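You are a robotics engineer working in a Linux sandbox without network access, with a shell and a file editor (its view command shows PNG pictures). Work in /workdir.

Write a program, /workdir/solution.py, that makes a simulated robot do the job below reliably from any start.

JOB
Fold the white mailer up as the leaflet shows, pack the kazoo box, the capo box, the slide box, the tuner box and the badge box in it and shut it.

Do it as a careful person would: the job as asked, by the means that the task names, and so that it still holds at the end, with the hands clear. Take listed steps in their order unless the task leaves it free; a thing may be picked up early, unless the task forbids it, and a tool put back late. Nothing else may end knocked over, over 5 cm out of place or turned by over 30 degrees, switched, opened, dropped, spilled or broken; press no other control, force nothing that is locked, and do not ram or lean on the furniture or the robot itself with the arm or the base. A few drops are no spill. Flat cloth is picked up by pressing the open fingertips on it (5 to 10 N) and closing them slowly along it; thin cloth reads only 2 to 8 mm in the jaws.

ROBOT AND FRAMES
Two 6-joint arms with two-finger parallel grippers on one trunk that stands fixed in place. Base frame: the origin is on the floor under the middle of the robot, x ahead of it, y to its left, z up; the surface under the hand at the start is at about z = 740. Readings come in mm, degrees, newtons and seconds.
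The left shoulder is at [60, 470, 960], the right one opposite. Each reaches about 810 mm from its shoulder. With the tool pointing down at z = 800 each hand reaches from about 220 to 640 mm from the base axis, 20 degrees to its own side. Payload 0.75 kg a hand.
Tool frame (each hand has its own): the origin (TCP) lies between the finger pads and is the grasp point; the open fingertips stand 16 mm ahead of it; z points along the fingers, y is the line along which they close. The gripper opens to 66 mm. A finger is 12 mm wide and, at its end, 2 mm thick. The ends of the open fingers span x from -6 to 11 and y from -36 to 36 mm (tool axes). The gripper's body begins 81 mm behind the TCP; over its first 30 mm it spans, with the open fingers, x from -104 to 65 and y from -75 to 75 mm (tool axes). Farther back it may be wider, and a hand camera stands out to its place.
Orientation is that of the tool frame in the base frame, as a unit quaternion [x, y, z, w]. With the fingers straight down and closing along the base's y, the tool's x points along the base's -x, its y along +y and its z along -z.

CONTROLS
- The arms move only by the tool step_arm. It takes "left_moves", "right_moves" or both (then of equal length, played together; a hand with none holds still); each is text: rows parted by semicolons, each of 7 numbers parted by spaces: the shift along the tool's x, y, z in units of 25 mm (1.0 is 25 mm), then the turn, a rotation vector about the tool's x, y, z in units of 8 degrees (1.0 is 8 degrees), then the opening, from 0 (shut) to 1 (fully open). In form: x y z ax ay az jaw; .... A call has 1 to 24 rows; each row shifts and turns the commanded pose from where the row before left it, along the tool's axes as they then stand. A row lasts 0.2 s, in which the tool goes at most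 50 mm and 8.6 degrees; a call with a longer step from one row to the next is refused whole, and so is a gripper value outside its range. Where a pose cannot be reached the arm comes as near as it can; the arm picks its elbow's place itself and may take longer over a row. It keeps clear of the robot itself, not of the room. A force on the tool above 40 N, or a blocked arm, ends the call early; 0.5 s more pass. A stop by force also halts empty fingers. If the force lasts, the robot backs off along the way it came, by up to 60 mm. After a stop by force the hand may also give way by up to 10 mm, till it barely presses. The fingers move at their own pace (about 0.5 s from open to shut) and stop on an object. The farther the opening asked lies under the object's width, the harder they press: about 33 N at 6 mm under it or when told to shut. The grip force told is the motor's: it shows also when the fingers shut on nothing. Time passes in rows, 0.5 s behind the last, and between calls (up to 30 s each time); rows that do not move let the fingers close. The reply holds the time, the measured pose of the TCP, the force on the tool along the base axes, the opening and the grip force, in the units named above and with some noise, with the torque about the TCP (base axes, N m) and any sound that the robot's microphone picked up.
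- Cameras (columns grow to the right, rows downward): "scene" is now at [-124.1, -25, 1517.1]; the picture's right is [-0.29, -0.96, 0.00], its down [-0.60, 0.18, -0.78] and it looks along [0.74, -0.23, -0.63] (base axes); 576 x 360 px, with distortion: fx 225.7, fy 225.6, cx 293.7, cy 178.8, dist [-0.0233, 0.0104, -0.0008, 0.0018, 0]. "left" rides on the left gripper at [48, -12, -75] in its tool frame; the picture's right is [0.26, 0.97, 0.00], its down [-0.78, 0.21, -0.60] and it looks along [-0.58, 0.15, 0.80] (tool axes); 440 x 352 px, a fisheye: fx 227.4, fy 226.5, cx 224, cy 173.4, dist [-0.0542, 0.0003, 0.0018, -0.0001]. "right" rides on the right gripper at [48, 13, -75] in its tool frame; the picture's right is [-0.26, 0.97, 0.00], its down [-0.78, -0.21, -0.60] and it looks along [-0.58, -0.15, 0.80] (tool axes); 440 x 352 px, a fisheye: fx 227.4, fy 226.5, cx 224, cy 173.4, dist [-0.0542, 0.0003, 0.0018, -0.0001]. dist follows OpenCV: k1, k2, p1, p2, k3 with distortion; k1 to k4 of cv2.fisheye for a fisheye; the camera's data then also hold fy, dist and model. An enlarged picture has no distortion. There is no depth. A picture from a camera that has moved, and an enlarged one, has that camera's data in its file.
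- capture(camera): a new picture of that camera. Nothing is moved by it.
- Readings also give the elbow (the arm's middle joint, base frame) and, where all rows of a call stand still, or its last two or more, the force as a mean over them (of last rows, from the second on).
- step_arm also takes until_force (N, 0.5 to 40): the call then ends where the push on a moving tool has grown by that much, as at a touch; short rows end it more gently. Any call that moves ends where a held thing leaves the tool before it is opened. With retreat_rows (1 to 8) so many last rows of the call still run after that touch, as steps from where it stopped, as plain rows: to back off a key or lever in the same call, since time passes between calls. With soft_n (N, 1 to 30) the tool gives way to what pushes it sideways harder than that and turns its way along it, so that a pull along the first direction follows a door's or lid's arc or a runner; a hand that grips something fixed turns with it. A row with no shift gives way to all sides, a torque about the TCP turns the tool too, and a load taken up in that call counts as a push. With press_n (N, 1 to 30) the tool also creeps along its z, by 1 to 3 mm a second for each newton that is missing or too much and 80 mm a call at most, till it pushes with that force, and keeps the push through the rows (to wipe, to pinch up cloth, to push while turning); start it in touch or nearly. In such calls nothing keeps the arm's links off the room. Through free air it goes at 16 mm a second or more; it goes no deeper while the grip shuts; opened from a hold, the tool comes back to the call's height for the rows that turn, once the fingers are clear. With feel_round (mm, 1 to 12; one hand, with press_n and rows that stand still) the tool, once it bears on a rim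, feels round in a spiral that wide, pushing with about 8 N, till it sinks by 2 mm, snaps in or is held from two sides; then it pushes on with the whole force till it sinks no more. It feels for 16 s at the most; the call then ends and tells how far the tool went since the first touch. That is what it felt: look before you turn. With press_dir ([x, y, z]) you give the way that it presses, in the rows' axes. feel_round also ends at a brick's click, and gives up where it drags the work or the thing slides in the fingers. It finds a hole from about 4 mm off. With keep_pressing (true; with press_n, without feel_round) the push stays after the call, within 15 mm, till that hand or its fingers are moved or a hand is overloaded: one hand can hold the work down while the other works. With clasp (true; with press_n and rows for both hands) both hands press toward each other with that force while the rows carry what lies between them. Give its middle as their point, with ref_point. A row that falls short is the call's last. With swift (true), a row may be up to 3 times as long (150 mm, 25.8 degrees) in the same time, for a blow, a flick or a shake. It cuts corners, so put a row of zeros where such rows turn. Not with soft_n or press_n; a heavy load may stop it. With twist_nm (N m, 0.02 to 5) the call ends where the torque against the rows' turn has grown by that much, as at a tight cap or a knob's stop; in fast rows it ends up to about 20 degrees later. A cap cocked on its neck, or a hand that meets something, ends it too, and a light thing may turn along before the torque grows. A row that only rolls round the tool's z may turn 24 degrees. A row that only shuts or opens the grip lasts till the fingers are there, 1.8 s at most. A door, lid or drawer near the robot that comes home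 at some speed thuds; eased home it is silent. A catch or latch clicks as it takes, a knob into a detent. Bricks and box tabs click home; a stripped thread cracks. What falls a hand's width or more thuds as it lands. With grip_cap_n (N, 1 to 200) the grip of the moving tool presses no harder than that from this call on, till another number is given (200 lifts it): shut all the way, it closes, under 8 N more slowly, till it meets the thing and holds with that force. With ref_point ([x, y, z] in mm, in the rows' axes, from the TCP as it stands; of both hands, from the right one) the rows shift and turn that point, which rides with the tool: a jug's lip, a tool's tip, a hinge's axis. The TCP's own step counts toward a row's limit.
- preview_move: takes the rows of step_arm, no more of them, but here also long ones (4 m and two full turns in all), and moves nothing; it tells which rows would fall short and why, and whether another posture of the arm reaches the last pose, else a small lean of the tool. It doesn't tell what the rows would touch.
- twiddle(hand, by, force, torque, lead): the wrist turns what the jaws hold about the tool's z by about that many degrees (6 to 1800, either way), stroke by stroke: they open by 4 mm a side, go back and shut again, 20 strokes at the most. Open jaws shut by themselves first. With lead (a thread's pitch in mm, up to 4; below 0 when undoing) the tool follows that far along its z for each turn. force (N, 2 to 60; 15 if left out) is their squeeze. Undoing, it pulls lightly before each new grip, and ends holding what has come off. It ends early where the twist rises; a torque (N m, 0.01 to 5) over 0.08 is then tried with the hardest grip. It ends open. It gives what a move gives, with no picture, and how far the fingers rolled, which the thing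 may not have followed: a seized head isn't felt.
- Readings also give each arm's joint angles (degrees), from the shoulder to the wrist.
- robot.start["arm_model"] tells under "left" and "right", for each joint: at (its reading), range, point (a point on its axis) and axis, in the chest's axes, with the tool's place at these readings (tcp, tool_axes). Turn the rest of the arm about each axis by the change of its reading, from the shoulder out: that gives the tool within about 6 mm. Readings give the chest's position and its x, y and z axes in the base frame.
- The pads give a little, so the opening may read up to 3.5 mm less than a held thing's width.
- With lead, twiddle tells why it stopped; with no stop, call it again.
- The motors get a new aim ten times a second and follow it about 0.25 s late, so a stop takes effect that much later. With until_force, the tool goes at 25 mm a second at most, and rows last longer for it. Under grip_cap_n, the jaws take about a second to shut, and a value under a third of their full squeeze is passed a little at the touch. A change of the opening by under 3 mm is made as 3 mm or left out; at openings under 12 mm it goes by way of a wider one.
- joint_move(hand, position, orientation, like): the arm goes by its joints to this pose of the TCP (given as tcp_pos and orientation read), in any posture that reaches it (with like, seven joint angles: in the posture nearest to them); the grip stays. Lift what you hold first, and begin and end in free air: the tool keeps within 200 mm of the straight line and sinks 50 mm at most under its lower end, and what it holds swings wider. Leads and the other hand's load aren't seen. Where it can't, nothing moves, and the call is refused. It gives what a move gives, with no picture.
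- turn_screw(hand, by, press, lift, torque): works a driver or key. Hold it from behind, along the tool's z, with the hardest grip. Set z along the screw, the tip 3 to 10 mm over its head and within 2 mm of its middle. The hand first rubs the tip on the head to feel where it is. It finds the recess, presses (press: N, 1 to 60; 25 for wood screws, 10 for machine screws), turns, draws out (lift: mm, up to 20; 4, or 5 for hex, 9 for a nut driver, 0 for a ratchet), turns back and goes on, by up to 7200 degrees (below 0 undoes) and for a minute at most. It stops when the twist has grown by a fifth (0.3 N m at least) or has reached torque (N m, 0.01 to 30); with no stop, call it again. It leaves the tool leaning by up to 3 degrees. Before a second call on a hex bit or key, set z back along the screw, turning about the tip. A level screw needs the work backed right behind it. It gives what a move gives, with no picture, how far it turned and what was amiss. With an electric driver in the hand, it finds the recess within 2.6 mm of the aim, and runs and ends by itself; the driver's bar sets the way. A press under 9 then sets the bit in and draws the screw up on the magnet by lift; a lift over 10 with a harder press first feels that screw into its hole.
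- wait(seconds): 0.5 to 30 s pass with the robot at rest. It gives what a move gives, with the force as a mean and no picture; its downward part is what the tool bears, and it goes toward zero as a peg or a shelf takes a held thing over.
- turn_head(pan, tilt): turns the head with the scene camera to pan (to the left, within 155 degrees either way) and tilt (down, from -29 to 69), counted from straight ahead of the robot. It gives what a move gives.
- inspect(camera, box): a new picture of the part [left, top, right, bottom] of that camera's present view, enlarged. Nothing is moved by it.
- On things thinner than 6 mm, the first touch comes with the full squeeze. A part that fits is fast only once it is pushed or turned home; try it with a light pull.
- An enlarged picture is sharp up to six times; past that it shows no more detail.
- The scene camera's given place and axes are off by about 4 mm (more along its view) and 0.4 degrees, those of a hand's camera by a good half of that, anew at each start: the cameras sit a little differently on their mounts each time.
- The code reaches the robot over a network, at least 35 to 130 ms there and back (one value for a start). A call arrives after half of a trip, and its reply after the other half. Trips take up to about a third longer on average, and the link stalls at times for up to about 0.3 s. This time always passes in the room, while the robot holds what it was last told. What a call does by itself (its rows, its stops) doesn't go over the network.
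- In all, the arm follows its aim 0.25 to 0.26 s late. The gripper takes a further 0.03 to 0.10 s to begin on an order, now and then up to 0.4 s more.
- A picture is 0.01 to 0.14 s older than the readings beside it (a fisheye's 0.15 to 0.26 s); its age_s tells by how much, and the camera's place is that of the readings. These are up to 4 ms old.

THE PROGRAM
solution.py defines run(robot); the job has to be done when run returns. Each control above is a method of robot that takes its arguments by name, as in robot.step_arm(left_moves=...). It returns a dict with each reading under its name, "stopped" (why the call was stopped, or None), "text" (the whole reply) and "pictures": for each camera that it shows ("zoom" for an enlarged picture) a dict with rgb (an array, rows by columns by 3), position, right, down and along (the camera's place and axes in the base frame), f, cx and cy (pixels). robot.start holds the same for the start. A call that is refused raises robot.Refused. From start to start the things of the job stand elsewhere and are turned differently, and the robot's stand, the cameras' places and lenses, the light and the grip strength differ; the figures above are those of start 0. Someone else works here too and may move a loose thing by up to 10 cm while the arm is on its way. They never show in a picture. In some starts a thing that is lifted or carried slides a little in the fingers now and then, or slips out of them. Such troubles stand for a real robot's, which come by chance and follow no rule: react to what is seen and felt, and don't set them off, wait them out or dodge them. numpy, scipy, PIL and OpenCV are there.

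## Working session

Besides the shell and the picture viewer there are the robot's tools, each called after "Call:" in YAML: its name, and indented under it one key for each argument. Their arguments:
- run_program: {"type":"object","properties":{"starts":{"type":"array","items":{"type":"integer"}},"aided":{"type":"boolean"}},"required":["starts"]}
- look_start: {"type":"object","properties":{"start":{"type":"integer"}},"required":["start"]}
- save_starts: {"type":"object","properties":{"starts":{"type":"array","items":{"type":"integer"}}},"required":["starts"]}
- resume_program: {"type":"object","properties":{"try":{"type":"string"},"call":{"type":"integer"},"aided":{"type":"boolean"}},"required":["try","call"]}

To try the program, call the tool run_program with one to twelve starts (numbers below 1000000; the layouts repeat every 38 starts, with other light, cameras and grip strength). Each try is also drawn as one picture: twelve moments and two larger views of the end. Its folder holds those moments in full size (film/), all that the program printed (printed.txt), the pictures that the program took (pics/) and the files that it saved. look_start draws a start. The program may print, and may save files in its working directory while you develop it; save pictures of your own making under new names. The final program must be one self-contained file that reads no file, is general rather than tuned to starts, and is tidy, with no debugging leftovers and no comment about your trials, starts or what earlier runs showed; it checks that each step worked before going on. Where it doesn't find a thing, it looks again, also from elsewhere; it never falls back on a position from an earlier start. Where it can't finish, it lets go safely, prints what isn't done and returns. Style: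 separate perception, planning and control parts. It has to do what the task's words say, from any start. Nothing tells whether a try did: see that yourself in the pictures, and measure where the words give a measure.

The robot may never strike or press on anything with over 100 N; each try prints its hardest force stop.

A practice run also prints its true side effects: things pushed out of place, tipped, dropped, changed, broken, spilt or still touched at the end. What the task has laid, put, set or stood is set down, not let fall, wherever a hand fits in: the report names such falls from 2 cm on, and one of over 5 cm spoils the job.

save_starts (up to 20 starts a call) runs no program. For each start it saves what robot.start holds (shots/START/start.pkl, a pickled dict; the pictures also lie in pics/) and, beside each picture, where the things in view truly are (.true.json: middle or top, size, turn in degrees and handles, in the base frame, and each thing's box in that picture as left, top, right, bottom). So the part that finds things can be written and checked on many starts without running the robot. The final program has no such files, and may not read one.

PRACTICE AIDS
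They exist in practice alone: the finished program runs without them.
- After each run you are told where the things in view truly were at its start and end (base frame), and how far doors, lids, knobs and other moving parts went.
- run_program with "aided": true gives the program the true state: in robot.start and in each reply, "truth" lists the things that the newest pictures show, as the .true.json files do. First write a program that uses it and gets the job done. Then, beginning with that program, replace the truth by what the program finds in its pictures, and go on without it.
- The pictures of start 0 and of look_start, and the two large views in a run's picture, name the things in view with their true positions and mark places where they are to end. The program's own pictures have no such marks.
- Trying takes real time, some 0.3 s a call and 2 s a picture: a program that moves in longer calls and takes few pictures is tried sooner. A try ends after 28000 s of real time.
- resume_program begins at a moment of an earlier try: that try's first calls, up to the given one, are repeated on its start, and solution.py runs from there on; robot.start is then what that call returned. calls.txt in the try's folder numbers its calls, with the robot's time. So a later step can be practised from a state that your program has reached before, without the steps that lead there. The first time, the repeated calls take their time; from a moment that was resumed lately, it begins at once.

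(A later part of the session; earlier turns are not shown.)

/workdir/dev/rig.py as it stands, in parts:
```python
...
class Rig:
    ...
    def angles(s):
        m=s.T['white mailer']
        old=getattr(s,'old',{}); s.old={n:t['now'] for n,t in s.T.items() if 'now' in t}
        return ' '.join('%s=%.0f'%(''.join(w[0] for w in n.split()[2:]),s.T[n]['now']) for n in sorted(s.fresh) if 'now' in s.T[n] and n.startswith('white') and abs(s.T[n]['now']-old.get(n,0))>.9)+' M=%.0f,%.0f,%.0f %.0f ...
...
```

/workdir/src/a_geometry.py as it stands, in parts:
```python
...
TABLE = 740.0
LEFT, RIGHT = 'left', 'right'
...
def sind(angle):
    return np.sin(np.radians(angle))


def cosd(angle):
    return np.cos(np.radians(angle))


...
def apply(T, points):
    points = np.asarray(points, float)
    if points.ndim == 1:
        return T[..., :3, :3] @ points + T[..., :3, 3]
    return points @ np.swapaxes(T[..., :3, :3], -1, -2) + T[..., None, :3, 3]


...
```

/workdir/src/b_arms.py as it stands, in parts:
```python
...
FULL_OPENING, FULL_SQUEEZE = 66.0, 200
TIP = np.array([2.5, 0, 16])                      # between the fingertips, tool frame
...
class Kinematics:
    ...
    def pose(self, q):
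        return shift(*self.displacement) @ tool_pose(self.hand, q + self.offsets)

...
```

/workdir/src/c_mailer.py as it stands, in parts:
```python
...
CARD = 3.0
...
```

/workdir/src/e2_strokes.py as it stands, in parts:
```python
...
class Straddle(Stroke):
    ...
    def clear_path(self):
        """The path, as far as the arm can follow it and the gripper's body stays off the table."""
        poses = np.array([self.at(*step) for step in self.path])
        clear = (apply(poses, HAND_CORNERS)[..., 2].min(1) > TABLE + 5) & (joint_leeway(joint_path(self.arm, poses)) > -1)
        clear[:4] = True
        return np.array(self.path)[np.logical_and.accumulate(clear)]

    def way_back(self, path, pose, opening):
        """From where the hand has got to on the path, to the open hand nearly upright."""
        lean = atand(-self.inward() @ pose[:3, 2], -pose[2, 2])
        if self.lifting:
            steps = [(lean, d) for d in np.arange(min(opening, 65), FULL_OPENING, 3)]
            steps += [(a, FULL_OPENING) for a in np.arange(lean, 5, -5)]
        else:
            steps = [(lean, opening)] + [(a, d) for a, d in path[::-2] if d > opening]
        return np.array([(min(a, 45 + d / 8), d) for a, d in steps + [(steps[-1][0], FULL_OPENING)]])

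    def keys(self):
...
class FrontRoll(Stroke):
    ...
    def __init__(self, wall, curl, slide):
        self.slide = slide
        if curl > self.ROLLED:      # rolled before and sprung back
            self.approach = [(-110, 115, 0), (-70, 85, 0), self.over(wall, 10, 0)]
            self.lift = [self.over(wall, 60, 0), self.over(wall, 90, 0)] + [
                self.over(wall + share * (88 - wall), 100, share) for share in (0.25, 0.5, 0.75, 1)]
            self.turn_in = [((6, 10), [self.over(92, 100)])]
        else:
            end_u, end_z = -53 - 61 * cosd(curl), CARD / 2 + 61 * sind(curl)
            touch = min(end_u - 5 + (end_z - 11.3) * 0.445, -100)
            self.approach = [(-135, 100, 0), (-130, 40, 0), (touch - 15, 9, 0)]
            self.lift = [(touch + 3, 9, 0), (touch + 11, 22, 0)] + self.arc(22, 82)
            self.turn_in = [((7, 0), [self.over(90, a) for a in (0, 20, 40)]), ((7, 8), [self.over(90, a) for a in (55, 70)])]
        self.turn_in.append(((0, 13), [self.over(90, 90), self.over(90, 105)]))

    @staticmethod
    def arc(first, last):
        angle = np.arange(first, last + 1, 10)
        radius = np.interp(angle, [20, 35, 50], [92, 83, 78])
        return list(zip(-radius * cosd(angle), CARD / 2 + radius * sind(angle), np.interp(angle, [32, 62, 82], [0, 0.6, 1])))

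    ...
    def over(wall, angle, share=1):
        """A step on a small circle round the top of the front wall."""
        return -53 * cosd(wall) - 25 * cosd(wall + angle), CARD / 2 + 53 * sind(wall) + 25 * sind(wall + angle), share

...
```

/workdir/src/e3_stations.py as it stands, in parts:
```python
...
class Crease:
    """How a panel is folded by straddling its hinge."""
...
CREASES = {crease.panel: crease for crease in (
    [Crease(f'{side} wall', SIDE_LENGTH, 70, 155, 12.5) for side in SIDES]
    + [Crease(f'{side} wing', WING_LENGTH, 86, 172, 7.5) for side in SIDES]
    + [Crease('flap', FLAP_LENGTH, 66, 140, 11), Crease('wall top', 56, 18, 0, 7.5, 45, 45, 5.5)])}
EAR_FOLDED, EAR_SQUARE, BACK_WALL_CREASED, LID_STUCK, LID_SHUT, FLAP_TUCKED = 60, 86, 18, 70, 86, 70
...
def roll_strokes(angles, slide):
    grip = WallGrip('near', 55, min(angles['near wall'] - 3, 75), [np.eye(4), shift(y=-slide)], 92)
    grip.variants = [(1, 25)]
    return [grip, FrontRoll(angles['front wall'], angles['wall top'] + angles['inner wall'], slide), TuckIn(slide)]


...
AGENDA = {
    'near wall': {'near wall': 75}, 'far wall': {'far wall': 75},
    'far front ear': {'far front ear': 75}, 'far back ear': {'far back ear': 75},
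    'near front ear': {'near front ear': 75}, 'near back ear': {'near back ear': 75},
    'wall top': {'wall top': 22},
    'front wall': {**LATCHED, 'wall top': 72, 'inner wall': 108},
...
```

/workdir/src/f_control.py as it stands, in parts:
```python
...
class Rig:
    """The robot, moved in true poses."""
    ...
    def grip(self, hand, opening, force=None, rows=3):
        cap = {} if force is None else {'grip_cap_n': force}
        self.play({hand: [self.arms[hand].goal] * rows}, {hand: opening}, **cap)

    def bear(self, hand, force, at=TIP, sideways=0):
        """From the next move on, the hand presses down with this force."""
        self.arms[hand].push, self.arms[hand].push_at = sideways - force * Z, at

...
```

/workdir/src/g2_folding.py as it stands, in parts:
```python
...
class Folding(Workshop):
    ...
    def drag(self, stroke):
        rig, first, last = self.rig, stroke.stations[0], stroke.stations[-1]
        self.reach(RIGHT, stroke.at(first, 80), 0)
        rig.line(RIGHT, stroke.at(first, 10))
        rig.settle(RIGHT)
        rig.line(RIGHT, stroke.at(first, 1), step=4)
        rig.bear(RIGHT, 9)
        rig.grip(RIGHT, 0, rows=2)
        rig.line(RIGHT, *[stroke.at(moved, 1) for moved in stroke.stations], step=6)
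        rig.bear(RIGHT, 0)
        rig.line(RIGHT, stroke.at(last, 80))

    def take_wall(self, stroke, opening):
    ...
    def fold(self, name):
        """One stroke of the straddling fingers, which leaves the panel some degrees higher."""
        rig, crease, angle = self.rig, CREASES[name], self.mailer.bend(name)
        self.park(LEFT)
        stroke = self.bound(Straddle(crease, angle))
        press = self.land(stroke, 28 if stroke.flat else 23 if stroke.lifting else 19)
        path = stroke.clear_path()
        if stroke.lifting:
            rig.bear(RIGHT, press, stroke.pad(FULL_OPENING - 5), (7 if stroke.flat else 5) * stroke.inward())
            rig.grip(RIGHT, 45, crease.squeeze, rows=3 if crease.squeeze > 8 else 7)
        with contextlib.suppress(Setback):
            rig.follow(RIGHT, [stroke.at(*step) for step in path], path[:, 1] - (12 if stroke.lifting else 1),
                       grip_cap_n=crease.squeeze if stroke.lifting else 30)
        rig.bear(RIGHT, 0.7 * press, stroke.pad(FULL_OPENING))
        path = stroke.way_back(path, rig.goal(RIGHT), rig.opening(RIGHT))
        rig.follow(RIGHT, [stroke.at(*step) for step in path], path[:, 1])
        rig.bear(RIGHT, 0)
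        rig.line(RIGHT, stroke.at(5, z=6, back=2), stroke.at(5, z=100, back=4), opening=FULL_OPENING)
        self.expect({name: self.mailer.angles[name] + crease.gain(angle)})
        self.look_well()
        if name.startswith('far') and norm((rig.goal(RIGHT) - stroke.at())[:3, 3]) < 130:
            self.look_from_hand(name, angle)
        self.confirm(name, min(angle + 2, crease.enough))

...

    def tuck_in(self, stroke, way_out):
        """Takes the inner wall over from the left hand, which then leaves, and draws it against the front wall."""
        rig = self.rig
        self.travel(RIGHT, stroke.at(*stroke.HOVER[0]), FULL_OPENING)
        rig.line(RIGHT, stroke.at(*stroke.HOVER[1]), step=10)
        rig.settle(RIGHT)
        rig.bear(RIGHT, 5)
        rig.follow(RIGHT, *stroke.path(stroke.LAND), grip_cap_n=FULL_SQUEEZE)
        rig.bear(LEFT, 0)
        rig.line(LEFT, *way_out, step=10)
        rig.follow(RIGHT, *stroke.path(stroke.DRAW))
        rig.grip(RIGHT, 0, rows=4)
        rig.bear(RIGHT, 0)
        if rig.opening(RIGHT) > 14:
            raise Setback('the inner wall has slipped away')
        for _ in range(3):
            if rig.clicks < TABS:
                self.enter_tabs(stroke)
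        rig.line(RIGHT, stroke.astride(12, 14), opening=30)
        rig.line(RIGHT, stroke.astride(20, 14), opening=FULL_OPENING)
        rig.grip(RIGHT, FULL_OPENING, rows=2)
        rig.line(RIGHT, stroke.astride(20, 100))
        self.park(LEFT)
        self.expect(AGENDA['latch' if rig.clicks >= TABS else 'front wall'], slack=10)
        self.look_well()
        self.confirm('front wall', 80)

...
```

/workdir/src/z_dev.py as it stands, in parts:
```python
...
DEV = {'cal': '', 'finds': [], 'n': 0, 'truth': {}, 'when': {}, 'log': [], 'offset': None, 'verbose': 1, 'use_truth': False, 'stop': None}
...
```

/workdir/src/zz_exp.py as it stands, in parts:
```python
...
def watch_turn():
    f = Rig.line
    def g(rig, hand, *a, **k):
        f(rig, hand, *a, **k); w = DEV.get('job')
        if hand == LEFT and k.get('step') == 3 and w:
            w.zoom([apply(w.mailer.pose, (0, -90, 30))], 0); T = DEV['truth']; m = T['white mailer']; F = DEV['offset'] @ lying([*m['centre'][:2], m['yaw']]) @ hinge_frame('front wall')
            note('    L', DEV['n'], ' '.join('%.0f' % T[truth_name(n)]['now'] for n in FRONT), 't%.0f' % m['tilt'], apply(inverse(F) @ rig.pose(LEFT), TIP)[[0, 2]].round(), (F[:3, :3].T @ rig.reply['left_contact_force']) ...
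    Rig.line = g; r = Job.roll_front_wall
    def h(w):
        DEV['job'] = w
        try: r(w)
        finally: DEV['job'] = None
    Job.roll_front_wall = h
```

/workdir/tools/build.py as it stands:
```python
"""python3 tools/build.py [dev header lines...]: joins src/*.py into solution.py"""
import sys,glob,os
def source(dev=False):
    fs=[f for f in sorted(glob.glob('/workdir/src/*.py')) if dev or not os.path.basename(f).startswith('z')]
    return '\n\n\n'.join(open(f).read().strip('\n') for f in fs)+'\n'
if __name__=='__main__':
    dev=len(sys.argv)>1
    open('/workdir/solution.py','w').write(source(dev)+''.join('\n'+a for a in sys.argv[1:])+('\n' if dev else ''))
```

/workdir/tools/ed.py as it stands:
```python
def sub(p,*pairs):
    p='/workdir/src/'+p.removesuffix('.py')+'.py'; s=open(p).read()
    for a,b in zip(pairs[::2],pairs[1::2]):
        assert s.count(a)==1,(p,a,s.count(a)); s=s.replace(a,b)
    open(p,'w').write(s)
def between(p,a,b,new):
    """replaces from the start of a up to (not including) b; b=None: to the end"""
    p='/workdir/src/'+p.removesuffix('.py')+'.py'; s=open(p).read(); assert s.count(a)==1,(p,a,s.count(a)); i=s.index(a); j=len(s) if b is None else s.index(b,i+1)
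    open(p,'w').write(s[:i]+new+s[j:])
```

Call:
resume_program:
  try: "082_start11"
  call: 403
  aided: true

```text
start 11: the program ran to its end; ended at 750 s after 79 calls; force stops 2, the hardest at 41 N; side effects: none; picture: runs/094_start11/film.png
truly, at the start (base frame, mm): white mailer middle [455.0, -205.0, 741.0], turned 173.0 degrees; kazoo box middle [346.0, 184.0, 760.0], turned 80.0 degrees; white mailer inside top [455.0, -206.0, 743.0], turned 173.0 degrees; capo box middle [417.0, 167.0, 759.0], turned 72.0 degrees; slide box middle [488.0, 149.0, 761.0], turned 82.0 degrees; tuner box middle [553.0, 89.0, 760.0], turned 74.0 degrees; badge box middle [573.0, 174.0, 758.0], turned 81.0 degrees; white mailer right side middle [323.0, -188.0, 741.0], turned to 0.0 degrees (shut 90.0, open 0.0); white mailer right front ear middle [338.0, -71.0, 741.0], turned to -0.0 degrees (shut 90.0, open 0.0); order board middle [461.0, 156.0, 744.0], turned 77.0 degrees; white mailer front wall middle [470.0, -87.0, 741.0], turned to -0.0 degrees (shut 90.0, open 0.0); white mailer right back ear middle [309.0, -304.0, 741.0], turned to 0.0 degrees (shut 90.0, open 0.0); white mailer wall top middle [474.0, -58.0, 741.0], turned to -0.0 degrees (shut 90.0, open 0.0); white mailer inner wall middle [478.0, -28.0, 741.0], turned to -0.0 degrees (shut 90.0, open 0.0); white mailer back wall middle [441.0, -322.0, 741.0], turned to -0.0 degrees (shut 90.0, open 0.0); white mailer left side middle [588.0, -221.0, 741.0], turned to 0.0 degrees (shut 90.0, open 0.0)
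truly, at the end (base frame, mm): white mailer middle [449.0, -361.0, 742.0], turned -169.0 degrees; kazoo box middle [346.0, 184.0, 760.0], turned 80.0 degrees; white mailer inside top [449.0, -362.0, 743.0], turned -169.0 degrees; capo box middle [417.0, 167.0, 759.0], turned 72.0 degrees; slide box middle [488.0, 149.0, 761.0], turned 82.0 degrees; tuner box middle [553.0, 89.0, 760.0], turned 74.0 degrees; badge box middle [573.0, 174.0, 758.0], turned 81.0 degrees; white mailer right back ear middle [384.0, -471.0, 773.0], turned to 74.3 degrees (shut 90.0, open 0.0); white mailer right lid wing middle [372.0, -614.0, 742.0], turned to 0.2 degrees (shut 90.0, open 0.0); white mailer right side middle [339.0, -381.0, 768.0], turned to 78.8 degrees (shut 90.0, open 0.0); white mailer back wall middle [471.0, -477.0, 741.0], turned to 0.0 degrees (shut 90.0, open 0.0); white mailer lid middle [492.0, -588.0, 741.0], turned to 0.0 degrees (shut 90.0, open 0.0); white mailer right front ear middle [349.0, -283.0, 773.0], turned to 77.2 degrees (shut 90.0, open 0.0); white mailer left back ear middle [551.0, -442.0, 773.0], turned to 68.6 degrees (shut 90.0, open 0.0); white mailer lid flap middle [512.0, -695.0, 742.0], turned to 0.0 degrees (shut 90.0, open 0.0); white mailer left side middle [559.0, -340.0, 768.0], turned to 78.0 degrees (shut 90.0, open 0.0)
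truly, parts that move: white mailer right side turns from 90 (shut) to 0 (open) degrees: 0 at the start, 0 to 144.6 on the way, 78.8 at the end; white mailer right front ear turns from 90 (shut) to 0 (open) degrees: -0 at the start, -17.2 to 125.7 on the way, 77.2 at the end; white mailer front wall turns from 90 (shut) to 0 (open) degrees: -0 at the start, -0.1 to 0.9 on the way, -0 at the end; white mailer right back ear turns from 90 (shut) to 0 (open) degrees: 0 at the start, -17.3 to 122.1 on the way, 74.3 at the end; white mailer wall top turns from 90 (shut) to 0 (open) degrees: -0 at the start, -0.1 to 14.9 on the way, 0.7 at the end; white mailer inner wall turns from 90 (shut) to 0 (open) degrees: -0 at the start, -0 to 14.1 on the way, 0.2 at the end; white mailer back wall turns from 90 (shut) to 0 (open) degrees: -0 at the start, -0.8 to 1.1 on the way, 0 at the end; white mailer left side turns from 90 (shut) to 0 (open) degrees: 0 at the start, 0 to 139.9 on the way, 78 at the end
Setback: the wall top stands at 1 degrees only.
Stopping: too many attempts. Not done: wall top, front wall, latch, far wing, near wing, flap, back wall, packing, lid.
```

```bash
cd /workdir; cut -c1-130 runs/094_start11/notes.txt | head -50
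```

```text
resumed 082_start11 403
fold wall top @403 t=696
  look 408 (443,-352,190.7) nw=79 nfe=77 nbe=74 fw=78 ffe=75 fbe=69 ERR [ 0.1 -1.6 -0.2] {'wt': 5}
    419 0 -0 t0  in 8,7 out -58,-1 l-7 d66 g0 F4,7
    421 0 -0 t0  in 7,7 out -58,-1 l-7 d65 g0 F3,15
    423 0 -0 t0  in 7,6 out -58,-1 l-6 d65 g0 F1,26
  touch rise -1.3 push 20 reads 26 in 4
    425 0 -0 t0  in 7,6 out -58,-1 l-6 d65 g0 F4,25
    427 0 -0 t0  in 7,6 out -58,-1 l-6 d65 g0 F-1,21
    429 0 -0 t0  in 8,5 out -58,-1 l-5 d65 g0 F-1,16
    431 0 -0 t0  in 8,5 out -58,-1 l-5 d65 g0 F-1,15
    433 0 -0 t0  in 8,4 out -58,-1 l-4 d65 g0 F-1,16
    435 0 -0 t0  in 8,4 out -58,-1 l-4 d65 g0 F-0,16
    437 0 -0 t0  in 8,3 out -58,-1 l-3 d65 g0 F-1,16
    439 0 -0 t0  in 8,2 out -58,-1 l-3 d65 g0 F-0,12
    441 0 -0 t0  in 8,2 out -58,-1 l-2 d65 g0 F-2,17
    443 0 -0 t0  in 8,2 out -59,-0 l-2 d66 g1 F-4,17
  level -2.0
    445 1 -0 t0  in 8,2 out -56,-0 l-2 d64 g8 F-11,16
    447 1 -0 t0  in 8,2 out -56,-0 l-2 d64 g8 F-11,15
    449 4 4 t0  in 7,2 out -57,6 l4 d63 g8 F-12,14
    451 7 7 t0  in 8,2 out -55,12 l9 d63 g7 F-10,15
    453 11 10 t0  in 8,2 out -54,19 l16 d62 g6 F-9,16
    455 15 14 t0  in 8,2 out -50,26 l22 d62 g8 F-9,15
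    457 0 0 t0  in 6,2 out -39,25 l27 d50 g0 F-2,15
    459 0 0 t0  in 6,2 out -33,28 l33 d45 g0 F-2,20
    461 0 0 t0  in 6,3 out -30,32 l39 d45 g0 F-1,19
    463 0 0 t0  in 6,3 out -27,34 l43 d45 g0 F-3,16
    465 1 0 t0  in 6,2 out -32,40 l44 d53 g0 F5,12
    467 1 0 t0  in 6,3 out -41,48 l44 d65 g0 F4,13
    469 1 0 t0  in 6,2 out -52,35 l30 d65 g0 F5,14
    471 1 0 t0  in 6,2 out -60,13 l9 d66 g0 F6,14
    473 1 0 t0  in 6,2 out -60,12 l9 d66 g0 F5,14
  look 480 (445,-357,191.0)  
SETBACK the wall top stands at 1 degrees only
let_go @481 t=743
end 482 cpu 7
```

```bash
cd /workdir; for r in 084 086; do echo "== $r"; grep -E "^    [0-9]" runs/${r}_start11/notes.txt | sed -E 's/ l in \[ *([-0-9.]+) +[-0-9.]+ +([-0-9.]+) *\].*F \[ *([-0-9]+)\. +[-0-9]+\. +([-0-9]+)\.\]/ L \1,\2 F\3,\4/; s/r in \[ *([-0-9.]+) +[-0-9.]+ +([-0-9.]+) *\] out \[[^]]*\]/\1,\2/; s/tilt /t/; s/lean /l/; s/ +/ /g' | awk '{k=$2" "$3" "$4; if(k!=p) print; p=k}' | cut -c1-100 | head -28; done
```

```text
== 084
 485 87 20 88 t0 44.1,89. l25 d 65.6 g 0 F [ 5. -9. 1.]
 489 89 18 103 t0 46.3,35.7 l22 d 65.5 g 0 F [ 7. -10. 8.]
 492 90 30 117 t0 23.5,32.7 l1 d 23.6 g 28 F [ 11. -15. 22.]
 494 90 39 122 t0 16.9,30.7 l2 d 16.8 g 19 F [ 4. -8. 18.]
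 496 90 31 120 t0 29.1,18.7 l1 d 29.0 g 4 F [-11. 11. 0.]
 500 90 32 124 t0 29.,2.2 l-0 d 28.8 g 3 F [-1. -3. 13.]
 502 90 32 123 t0 28.2,5. l-0 d 28.9 g 3 F [-1. 2. -5.]
 504 90 58 122 t1 9.2,7. l0 d 8.3 g 32 F [-1. 0. -5.]
 506 90 58 121 t1 8.8,2.3 l-0 d 8.3 g 32 F [2. 1. 6.]
 508 90 60 120 t0 8.8,1.8 l4 d 8.7 g 32 F [-8. 9. 3.]
 510 90 60 119 t1 8.6,4.8 l9 d 9.8 g 32 F [-8. 11. 7.]
 512 90 61 119 t2 8.4,6. l14 d 13.4 g 32 F [-9. 8. 8.]
 520 90 61 118 t2 9.,1. l0 d 29.9 g 1 F [0. 1. 8.]
 524 90 61 119 t3 9.,5. l-0 d 8.2 g 31 F [-3. 4. 0.]
 528 90 61 118 t0 8.9,0.6 l5 d 8.4 g 32 F [-8. 10. 2.]
 530 90 62 118 t1 8.4,4.2 l9 d 9.4 g 32 F [-9. 10. 8.]
 534 90 61 118 t2 7.7,5.8 l19 d 17.7 g 32 F [-7. 6. 10.]
 536 90 62 118 t4 8.9,9.9 l0 d 29.7 g 0 F [ 8. -10. 2.]
 544 90 61 118 t3 9.,5. l-0 d 8.2 g 32 F [-3. 4. 0.]
 550 90 62 118 t1 8.2,4.2 l9 d 9.5 g 32 F [-9. 9. 7.]
 554 90 61 118 t2 8.1,5.5 l19 d 18.0 g 32 F [-8. 6. 9.]
 556 90 62 118 t4 8.9,1.9 l-0 d 30.0 g 0 F [ 8. -10. 2.]
 562 90 61 118 t4 8.8,96.2 l-0 d 66.0 g 0 F [ 0. -0. -6.]
== 086
 493 90 30 121 t0 29.3,16.9 l1 d 30.3 g 2 F [-10. 11. -0.] L -58.7,121. F8,-3
 495 90 31 122 t0 29.7,13.6 l0 d 30.0 g 2 F [ 7. -10. 5.] L -57.8,121. F8,-3
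 499 90 31 123 t0 30.,10.8 l0 d 30.3 g 2 F [-1. 3. 6.] L -58.9,121.3 F7,-2
 501 90 38 124 t0 23.2,8.8 l-0 d 23.2 g 8 F [-3. 2. 7.] L -62.6,121.8 F6,-3
 506 90 57 121 t0 10.4,7.2 l-0 d 9.8 g 8 F [ 2. -5. 3.] L -29.1,109.7 F-12,-0
 508 90 59 121 t0 9.3,6.9 l-0 d 8.4 g 16 F [-3. 3. 5.] L -26.3,106.4 F-12,1
```

```bash
cd /workdir; awk '$1>=246 && $1<=252' runs/082_start0/calls.txt | cut -c1-150; awk '$1>=311 && $1<=314' runs/082_start6/calls.txt | cut -c1-150;  awk '$1>=329 && $1<=333' runs/082_start6/calls.txt | cut -c1-150; python3 tools/build.py "resumed('082_start0',240,'082_start6',305,'082_start11',272)" "only(1)" "trace('fold',None,rows=3)"
```

```text
246 398.8 s step_arm
247 400.0 s step_arm
248 405.4 s step_arm
249 408.2 s step_arm
250 409.0 s step_arm
251 409.8 s joint_move
252 411.3 s step_arm
311 498.3 s step_arm
312 499.1 s step_arm
313 500.0 s step_arm
314 500.8 s joint_move
329 529.5 s step_arm
330 535.0 s step_arm
331 538.3 s step_arm
332 542.5 s step_arm
333 543.3 s joint_move
```

Call:
resume_program:
  try: "082_start0"
  call: 240
  aided: true

```text
start 0: the program ran to its end; ended at 441 s after 39 calls; force stops 0; side effects: none; picture: runs/095_start0/film.png
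truly, at the start (base frame, mm): white mailer middle [492.0, -301.0, 741.0], turned -165.0 degrees; kazoo box middle [610.0, 35.0, 760.0], turned -129.0 degrees; white mailer inside top [492.0, -303.0, 743.0], turned -165.0 degrees; capo box middle [556.0, 84.0, 759.0], turned -136.0 degrees; slide box middle [501.0, 133.0, 761.0], turned -127.0 degrees; tuner box middle [473.0, 217.0, 760.0], turned -135.0 degrees; badge box middle [414.0, 151.0, 758.0], turned -128.0 degrees; white mailer right front ear middle [333.0, -222.0, 741.0], turned to -0.0 degrees (shut 90.0, open 0.0); white mailer inner wall middle [446.0, -130.0, 741.0], turned to -0.0 degrees (shut 90.0, open 0.0); white mailer wall top middle [453.0, -158.0, 741.0], turned to -0.0 degrees (shut 90.0, open 0.0); white mailer front wall middle [461.0, -187.0, 741.0], turned to -0.0 degrees (shut 90.0, open 0.0); order board middle [522.0, 114.0, 744.0], turned -132.0 degrees; white mailer right side middle [363.0, -335.0, 741.0], turned to 0.0 degrees (shut 90.0, open 0.0); white mailer left front ear middle [590.0, -153.0, 741.0], turned to -0.0 degrees (shut 90.0, open 0.0); white mailer right back ear middle [393.0, -449.0, 741.0], turned to 0.0 degrees (shut 90.0, open 0.0); white mailer left side middle [620.0, -267.0, 741.0], turned to 0.0 degrees (shut 90.0, open 0.0)
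truly, at the end (base frame, mm): white mailer middle [400.0, -363.0, 741.0], turned 170.0 degrees; kazoo box middle [610.0, 35.0, 760.0], turned -129.0 degrees; white mailer inside top [399.0, -365.0, 743.0], turned 170.0 degrees; capo box middle [556.0, 84.0, 759.0], turned -136.0 degrees; slide box middle [501.0, 133.0, 761.0], turned -127.0 degrees; tuner box middle [473.0, 217.0, 760.0], turned -135.0 degrees; badge box middle [414.0, 151.0, 758.0], turned -128.0 degrees; white mailer right back ear middle [268.0, -460.0, 767.0], turned to -0.8 degrees (shut 90.0, open 0.0); white mailer right lid wing middle [239.0, -574.0, 742.0], turned to 0.1 degrees (shut 90.0, open 0.0); white mailer lid middle [361.0, -591.0, 742.0], turned to -0.1 degrees (shut 90.0, open 0.0); white mailer back wall middle [380.0, -479.0, 742.0], turned to 0.1 degrees (shut 90.0, open 0.0); white mailer right side middle [288.0, -344.0, 767.0], turned to 75.5 degrees (shut 90.0, open 0.0); white mailer lid flap middle [343.0, -698.0, 742.0], turned to 0.0 degrees (shut 90.0, open 0.0); white mailer left back ear middle [502.0, -500.0, 762.0], turned to 0.3 degrees (shut 90.0, open 0.0); white mailer left lid wing middle [481.0, -615.0, 742.0], turned to 0.1 degrees (shut 90.0, open 0.0); white mailer left side middle [522.0, -384.0, 762.0], turned to 48.8 degrees (shut 90.0, open 0.0)
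truly, parts that move: white mailer right front ear turns from 90 (shut) to 0 (open) degrees: -0 at the start, -3.8 to -0 on the way, -0.9 at the end; white mailer inner wall turns from 90 (shut) to 0 (open) degrees: -0 at the start, -0 to -0 on the way, -0 at the end; white mailer wall top turns from 90 (shut) to 0 (open) degrees: -0 at the start, -0 to -0 on the way, -0 at the end; white mailer front wall turns from 90 (shut) to 0 (open) degrees: -0 at the start, -0 to 0.3 on the way, 0.1 at the end; white mailer right side turns from 90 (shut) to 0 (open) degrees: 0 at the start, 0 to 136.4 on the way, 75.5 at the end; white mailer left front ear turns from 90 (shut) to 0 (open) degrees: -0 at the start, -0 to 0.2 on the way, 0.2 at the end; white mailer right back ear turns from 90 (shut) to 0 (open) degrees: 0 at the start, -3.9 to 0.1 on the way, -0.8 at the end; white mailer left side turns from 90 (shut) to 0 (open) degrees: 0 at the start, 0 to 95.9 on the way, 48.8 at the end
Stopping: too many attempts. Not done: far wall, far front ear, far back ear, near front ear, near back ear, wall top, front wall, latch, far wing, near wing, flap, back wall, packing, lid.
```

Call:
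resume_program:
  try: "082_start6"
  call: 305
  aided: true

```text
start 6: the program ran to its end; ended at 542 s after 41 calls; force stops 0; side effects: none; picture: runs/096_start6/film.png
truly, at the start (base frame, mm): white mailer middle [302.0, -416.0, 741.0], turned 156.0 degrees; kazoo box middle [217.0, 66.0, 760.0], turned 102.0 degrees; white mailer inside top [301.0, -418.0, 743.0], turned 156.0 degrees; capo box middle [289.0, 77.0, 759.0], turned 95.0 degrees; slide box middle [361.0, 88.0, 761.0], turned 104.0 degrees; tuner box middle [444.0, 56.0, 760.0], turned 96.0 degrees; badge box middle [430.0, 143.0, 758.0], turned 103.0 degrees; white mailer front wall middle [350.0, -308.0, 741.0], turned to -0.0 degrees (shut 90.0, open 0.0); order board middle [333.0, 84.0, 744.0], turned 99.0 degrees; white mailer wall top middle [362.0, -281.0, 741.0], turned to -0.0 degrees (shut 90.0, open 0.0); white mailer inner wall middle [374.0, -254.0, 741.0], turned to 0.0 degrees (shut 90.0, open 0.0); white mailer left front ear middle [471.0, -363.0, 741.0], turned to -0.0 degrees (shut 90.0, open 0.0); white mailer right front ear middle [228.0, -255.0, 741.0], turned to -0.0 degrees (shut 90.0, open 0.0); white mailer left side middle [423.0, -471.0, 741.0], turned to 0.0 degrees (shut 90.0, open 0.0); white mailer right side middle [180.0, -362.0, 741.0], turned to 0.0 degrees (shut 90.0, open 0.0); mailer leaflet middle [619.0, -315.0, 873.0], turned -74.0 degrees
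truly, at the end (base frame, mm): white mailer middle [417.0, -377.0, 742.0], turned -170.0 degrees; kazoo box middle [217.0, 66.0, 760.0], turned 102.0 degrees; white mailer inside top [418.0, -378.0, 743.0], turned -170.0 degrees; capo box middle [289.0, 77.0, 759.0], turned 95.0 degrees; slide box middle [361.0, 88.0, 761.0], turned 104.0 degrees; tuner box middle [444.0, 56.0, 760.0], turned 96.0 degrees; badge box middle [430.0, 143.0, 758.0], turned 103.0 degrees; white mailer right back ear middle [326.0, -512.0, 767.0], turned to -1.2 degrees (shut 90.0, open 0.0); white mailer right side middle [306.0, -396.0, 767.0], turned to 76.0 degrees (shut 90.0, open 0.0); white mailer right lid wing middle [336.0, -629.0, 742.0], turned to 0.1 degrees (shut 90.0, open 0.0); white mailer back wall middle [438.0, -493.0, 742.0], turned to -0.0 degrees (shut 90.0, open 0.0); white mailer lid middle [457.0, -605.0, 741.0], turned to 0.0 degrees (shut 90.0, open 0.0); white mailer right front ear middle [286.0, -280.0, 767.0], turned to -1.1 degrees (shut 90.0, open 0.0); white mailer left back ear middle [549.0, -473.0, 767.0], turned to -2.7 degrees (shut 90.0, open 0.0); white mailer lid flap middle [475.0, -711.0, 742.0], turned to 0.0 degrees (shut 90.0, open 0.0); white mailer left side middle [528.0, -358.0, 768.0], turned to 77.2 degrees (shut 90.0, open 0.0)
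truly, parts that move: white mailer front wall turns from 90 (shut) to 0 (open) degrees: -0 at the start, -0.2 to 0.4 on the way, 0.2 at the end; white mailer wall top turns from 90 (shut) to 0 (open) degrees: -0 at the start, -0.1 to 0.1 on the way, 0 at the end; white mailer inner wall turns from 90 (shut) to 0 (open) degrees: 0 at the start, 0 to 0.1 on the way, 0 at the end; white mailer left front ear turns from 90 (shut) to 0 (open) degrees: -0 at the start, -15.4 to 3.8 on the way, 3.8 at the end; white mailer right front ear turns from 90 (shut) to 0 (open) degrees: -0 at the start, -2.4 to 0.3 on the way, -1.1 at the end; white mailer left side turns from 90 (shut) to 0 (open) degrees: 0 at the start, 0 to 143 on the way, 77.2 at the end; white mailer right side turns from 90 (shut) to 0 (open) degrees: 0 at the start, 0 to 135.7 on the way, 76 at the end; white mailer back wall turns from 90 (shut) to 0 (open) degrees: -0 at the start, -0.4 to 0.3 on the way, -0 at the end
Stopping: too many attempts. Not done: near wall, far front ear, far back ear, near front ear, near back ear, wall top, front wall, latch, far wing, near wing, flap, back wall, packing, lid.
```

```bash
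cd /workdir; for r in 095_start0 096_start6; do cut -c1-100 runs/$r/notes.txt | sed -E 's/ +/ /g' | head -44; done
```

```text
resumed 082_start0 240
fold far wall @240 t=391
 243 lean -0.0 in [13.7 37.5] out [-53.3 37.5] d 66.0 g 0 F [-3. -1. 2.] 
 244 lean -0.1 in [14.8 37.3] out [-52.2 37.2] d 66.0 g 0 F [-9. -3. -4.] 
 245 lean 0.1 in [13.9 39.4] out [-53.1 39.5] d 66.0 g 0 F [ 3. 1. -5.] 
 246 lean -0.2 in [14. 26.] out [-53. 25.9] d 66.0 g 0 F [-0. 1. 3.] 
 247 lean -0.0 in [14.6 14.8] out [-52.4 14.8] d 66.0 g 0 F [-2. -2. 3.] 
 248 lean -0.1 in [15.2 3.2] out [-51.8 3.1] d 66.0 g 0 F [1. 0. 4.] 
 249 lean -0.1 in [15.2 2.9] out [-51.8 2.8] d 66.0 g 0 F [-3. -1. 11.] 
 250 lean 0.0 in [14.8 2.8] out [-52.2 2.8] d 66.0 g 0 F [-2. -2. 20.] 
 251 lean 0.0 in [14.9 2.6] out [-52.1 2.7] d 66.0 g 0 F [-4. -2. 26.] 
 touch rise -1.7 push 21 reads 26 in 3
 252 lean -0.5 in [14.7 2.5] out [-45.8 2. ] d 59.5 g 10 F [-4. -1. 31.] 
 253 lean 3.3 in [13.2 3.1] out [-43.8 6.4] d 56.1 g 7 F [-14. -3. 13.] 
 254 lean 7.7 in [11. 3.4] out [-38.9 10.2] d 49.3 g 6 F [-9. 0. 11.] 
 255 lean 12.0 in [11.1 3. ] out [-34.5 12.7] d 45.6 g 6 F [-13. -2. 12.] 
 256 lean 16.1 in [11.4 3.2] out [-32.7 16. ] d 45.0 g 4 F [-13. -3. 13.] 
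 257 lean 20.9 in [12. 3.5] out [-29.5 19.4] d 43.4 g 6 F [-8. -1. 10.] 
 258 lean 25.2 in [12.4 3.6] out [-27.5 22.4] d 43.1 g 4 F [-12. -2. 10.] 
 259 lean 29.5 in [13. 3.5] out [-24. 24.5] d 41.5 g 5 F [-12. -3. 10.] 
 260 lean 33.9 in [13.2 4. ] out [-20.8 26.8] d 40.0 g 5 F [-12. -3. 10.] 
 261 lean 38.5 in [14.2 4.3] out [-17.2 29.3] d 39.1 g 9 F [-7. -0. 18.] 
 262 lean 43.3 in [14.1 4.3] out [-15.1 31.9] d 39.1 g 10 F [-3. 1. 25.] 
 263 lean 47.7 in [14.3 4.4] out [-12.5 33.8] d 38.8 g 10 F [-4. 1. 24.] 
 264 lean 50.7 in [15.1 4.1] out [-7. 31.] d 33.8 g 1 F [-4. -2. 23.] 
 265 lean 50.2 in [15.7 2.9] out [-9.6 33.1] d 38.4 g 0 F [ 9. 3. 19.] 
 266 lean 50.9 in [15.5 3.3] out [-15.3 41. ] d 47.7 g 0 F [ 2. 1. 13.] 
 267 lean 50.9 in [15.6 3.2] out [-20.6 47.7] d 56.4 g 0 F [ 4. 1. 10.] 
 268 lean 50.8 in [15.2 3.3] out [-26.2 54. ] d 64.5 g 0 F [ 5. 1. 11.] 
 269 lean 36.1 in [15.1 3.7] out [-38.3 42.6] d 65.1 g 0 F [ 6. 1. 12.] 
 270 lean 21.1 in [15.2 3. ] out [-46.7 26.9] d 65.4 g 0 F [ 8. 2. 16.] 
 271 lean 6.3 in [15.2 2.8] out [-51.4 10.1] d 66.0 g 0 F [ 8. 4. 14.] 
 272 lean 6.1 in [15.1 2.8] out [-51.5 9.9] d 66.0 g 0 F [ 9. 4. 15.] 
 273 lean 5.1 in [11. 30.4] out [-55.8 36.3] d 66.0 g 0 F [ 1. 1. -5.] 
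 look 276 (404,-368,170.3) nw=76 fw=49 
 hand 278 far wall 48 -> 48 true 49
let_go @278 t=437
end 279 cpu 4
resumed 082_start6 305
fold near wall @305 t=486
 315 lean 0.2 in [19.4 38.6] out [-47.2 38.9] d 65.6 g 0 F [3. 0. 4.] 
 316 lean 0.2 in [18.6 23.4] out [-48. 23.6] d 65.6 g 0 F [ 2. -0. 4.] 
 317 lean 0.2 in [18. 9.] out [-48.6 9.3] d 65.6 g 0 F [2. 0. 4.] 
 318 lean 0.2 in [28.2 8.6] out [-38.4 8.9] d 65.6 g 0 F [-6. -1. 2.] 
 319 lean 0.4 in [28.6 3.2] out [-37.7 3.6] d 65.3 g 0 F [-7. -1. 7.] 
 320 lean 0.2 in [29.1 3. ] out [-36.9 3.2] d 65.0 g 0 F [-6. 1. 10.] 
 321 lean 0.2 in [29.1 2.9] out [-36.7 3.2] d 64.8 g 0 F [-4. 1. 21.] 
 touch rise -0.6 push 15 reads 21 in 2
 322 lean 0.5 in [27.8 3. ] out [-28.3 3.4] d 55.1 g 0 F [-9. 1. 19.] 
 323 lean 4.8 in [27.8 3. ] out [-25.1 7.4] d 52.1 g 0 F [-7. -1. 15.] 
 324 lean 12.1 in [27.8 3.3] out [-21. 13.7] d 48.8 g 0 F [-7. -0. 16.] 
 325 lean 19.4 in [27.7 3.4] out [-19. 19.9] d 48.5 g 0 F [-7. -1. 15.] 
 326 lean 26.7 in [27.6 3.5] out [-13.4 24.1] d 44.9 g 0 F [-9. -0. 15.] 
 327 lean 33.9 in [27.3 3.8] out [-7.3 27.1] d 40.8 g 0 F [-10. -2. 16.] 
 328 lean 41.0 in [27.2 3.9] out [-1.2 28.7] d 36.7 g 0 F [-10. -1. 16.] 
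 329 lean 44.2 in [24.1 4. ] out [ 3.1 24.4] d 28.3 g 0 F [-14. -1. 17.] 
 330 lean 45.9 in [24.1 3.9] out [ 8.4 20.2] d 21.6 g 0 F [-15. -1. 17.] 
 331 lean 46.8 in [23.8 4. ] out [13. 15.5] d 14.8 g 0 F [-15. -2. 18.] 
 332 lean 46.1 in [25.1 4.1] out [14. 15.7] d 15.0 g 0 F [-3. 1. 11.] 
 333 lean 44.6 in [25.1 4.3] out [14.9 14.4] d 13.4 g 3 F [ 3. 1. 13.] 
 334 lean 45.7 in [26.4 4.1] out [14.2 16.6] d 16.5 g 0 F [-13. -2. 15.] 
 335 lean 45.6 in [26.4 3.9] out [ 9.5 21.1] d 23.1 g 0 F [ 4. 0. 10.] 
 336 lean 41.6 in [26.8 4.1] out [-1.2 29. ] d 36.5 g 0 F [ 5. -1. 8.] 
 337 lean 27.1 in [26.4 3.5] out [-13.4 23.9] d 43.7 g 0 F [4. 0. 8.] 
 338 lean 12.9 in [26.4 3.2] out [-23.2 14.6] d 49.9 g 0 F [ 4. -0. 9.] 
 339 lean 0.5 in [26.6 2.9] out [-29.9 3.4] d 55.5 g 0 F [ 4. -0. 10.] 
 340 lean 0.2 in [29.3 2.9] out [-37. 3.2] d 65.3 g 0 F [ 5. -0. 9.] 
 341 lean 5.3 in [27.5 30.8] out [-38.7 36.8] d 65.5 g 0 F [-2. 0. -6.] 
 look 344 (410,-379,190.0) nw=76 fw=77 ffe=4 fbe=-3 ERR [ 0.9 0.3 -0.3] {'FW': 4, 'wt': -9}
let_go @345 t=535
end 346 cpu 5
```

```bash
cd /workdir/tools; cat > /tmp/e.py <<'EOF'
from ed import *
sub('e2_strokes',"""            self.turn_in = [((6, 10), [self.over(92, 100)])]
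""","""            self.turn_in = [((5, 8), [self.over(91, 90)])]
""","""            touch = min(end_u - 5 + (end_z - 11.3) * 0.445, -100)
            self.approach = [(-135, 100, 0), (-130, 40, 0), (touch - 15, 9, 0)]
            self.lift = [(touch + 3, 9, 0), (touch + 11, 22, 0)] + self.arc(22, 82)
            self.turn_in = [((7, 0), [self.over(90, a) for a in (0, 20, 40)]), ((7, 8), [self.over(90, a) for a in (55, 70)])]
        self.turn_in.append(((0, 13), [self.over(90, 90), self.over(90, 105)]))
""","""            touch = min(end_u - 5 + (end_z - 7.8) * 0.445, -100)
            self.approach = [(-135, 100, 0), (-130, 40, 0), (touch - 15, 5.5, 0)]
            self.lift = [(touch + 3, 5.5, 0), (touch + 11, 17, 0)] + self.arc(22, 82)
            self.turn_in = [((6, 2), [(0, 73, 1), (9, 73, 1), self.over(90, 40)]), ((8, 9), [self.over(90, a) for a in (55, 70)])]
        self.turn_in.append(((0, 10), [self.over(90, 88)]))
""","np.interp(angle, [20, 35, 50], [92, 83, 78])","np.interp(angle, [20, 32, 60], [88, 78, 71])",
"- 25 * cosd(wall + angle), CARD / 2 + 53 * sind(wall) + 25 *","- 24 * cosd(wall + angle), CARD / 2 + 53 * sind(wall) + 24 *",
"""        return np.array([(min(a, 45 + d / 8), d) for a, d in steps + [(steps[-1][0], FULL_OPENING)]])
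""","""        return self.gradual([(min(a, 45 + d / 8), d) for a, d in steps + [(steps[-1][0], FULL_OPENING)]])

    @staticmethod
    def gradual(steps):
        \"\"\"More steps where the jaws would move faster than the arm can make up for.\"\"\"
        return np.vstack([steps[0]] + [np.linspace(a, b, int(abs(a[1] - b[1]) / 3.5) + 2)[1:] for a, b in zip(steps, steps[1:])])
""","""        return np.array(self.path)[np.logical_and.accumulate(clear)]
""","""        path = np.array(self.path)[np.logical_and.accumulate(clear)]
        return path if self.lifting else self.gradual([(0, FULL_OPENING), *path])
""")
sub('e3_stations',"SIDE_LENGTH, 70, 155, 12.5)","SIDE_LENGTH, 83, 172, 12.5)","Crease('wall top', 56, 18,","Crease('wall top', 56, 11,","min(angles['near wall'] - 3, 75)","min(angles['near wall'] - 2, 86)",
"'near wall': {'near wall': 75}, 'far wall': {'far wall': 75},","'near wall': {'near wall': 86}, 'far wall': {'far wall': 86},","'wall top': {'wall top': 22}","'wall top': {'wall top': 14}")
sub('g2_folding',"rig.bear(RIGHT, 0.7 * press,","rig.bear(RIGHT, 0.5 * press,","""        rig.bear(RIGHT, 0)
        rig.grip(RIGHT, 46)
""","""        self.crease_wall_top()
        rig.bear(RIGHT, 0)
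        rig.grip(RIGHT, 46)
""","""    def tuck_in(self, stroke, way_out):""","""    def crease_wall_top(self):
        \"\"\"Presses with the left hand till the top of the wall lies level, and keeps enough push to hold the wall up.\"\"\"
        rig = self.rig
        for push in (10, 15, 20, 25):
            rig.bear(LEFT, push)
            rig.grip(LEFT, 0, rows=2)
            if apply(rig.pose(LEFT), TIP)[2] < TABLE + 56:
                break
        rig.bear(LEFT, 0.7 * push)
        rig.grip(LEFT, 0, rows=1)

    def tuck_in(self, stroke, way_out):""")
sub('zz_exp',"""    f = Rig.line
    def g(rig, hand, *a, **k):
        f(rig, hand, *a, **k); w = DEV.get('job')
        if hand == LEFT and k.get('step') == 3 and w:""","""    f = Rig.play
    def g(rig, paths, *a, **k):
        f(rig, paths, *a, **k); w = DEV.get('job')
        if w and LEFT in paths and apply(rig.pose(LEFT), TIP)[2] < TABLE + 90:""","    Rig.line = g; r","    Rig.play = g; r")
EOF
PYTHONPATH=$PYTHONPATH:. python3 /tmp/e.py; cat dd.sh; cd ..; python3 tools/build.py "DEV['stop']='far wing'" "watch_turn()" "watch('tuck_in','front wall',FRONT)" "watch('latch','front wall',FRONT)"; cd tools; timeout 500 bash dd.sh 11 2>&1 | tail -5
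```

```text
#!/bin/bash
# dd.sh starts...: dry runs on two cores, one short line each
cd /workdir/tools; A=(); B=(); i=0; for s in "$@"; do if ((i++%2)); then B+=($s); else A+=($s); fi; done
(timeout 560 python3 dry2.py ${A[@]} > /tmp/o1 2>&1 & if ((${#B[@]})); then timeout 560 python3 dry2.py ${B[@]} > /tmp/o2 2>&1; else : > /tmp/o2; fi; wait)
cat /tmp/o1 /tmp/o2 | sed 's/The mailer is folded, packed and shut./ok/' | uniq | awk '{printf "%s ",$0} /rows/{print ""}' | sed 's/  */ /g' | cut -c1-330 | sort -n
11 Setback: the tabs of the front wall did not click. Setback: the tabs of the front wall did not click. Stopping: one attempt after the other has failed. Not done: latch, far wing, near wing, flap, back wall, packing, lid. rows 2670 calls 275 11s 
```

```bash
cd /workdir; wc -l src/*.py solution.py; ls runs | tail -5; ls tools
```

```text
   147 src/a_geometry.py
   146 src/b_arms.py
   165 src/c_mailer.py
   318 src/d1_pictures.py
   290 src/d2_tracking.py
   115 src/d3_boxes.py
   125 src/e1_room.py
   430 src/e2_strokes.py
   198 src/e3_stations.py
    95 src/e4_packing.py
   188 src/f_control.py
   181 src/g1_job.py
   345 src/g2_folding.py
   136 src/g3_packing.py
    81 src/g4_run.py
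   161 src/z_dev.py
    80 src/zz_exp.py
  3238 solution.py
  6439 total
092_start11
093_start21
094_start11
095_start0
096_start6
S.py
build.py
cal1.py
cal2.py
cal3.py
ck.py
col.py
data.py
dd.sh
dry.py
dry2.py
ed.py
fake.py
fr2.py
fr3.py
fr4.py
fr5.py
geo.py
lib0.py
mksv.py
mont.py
o1.txt
o2.txt
plot.py
rect.py
res.npy
sh.py
stiff.py
summ.py
sv.pkl
t1.py
t10.py
t11.py
t12.py
t13.py
t14.py
t15.py
t16.py
t17.py
t18.py
t19.py
t2.py
t20.py
t21.py
t22.py
t23.py
t24.py
t25.py
t3.py
t4.py
t5.py
t6.py
t7.py
t8.py
t9.py
tb.py
top.py
tr.pkl
tr.py
tv.py
```

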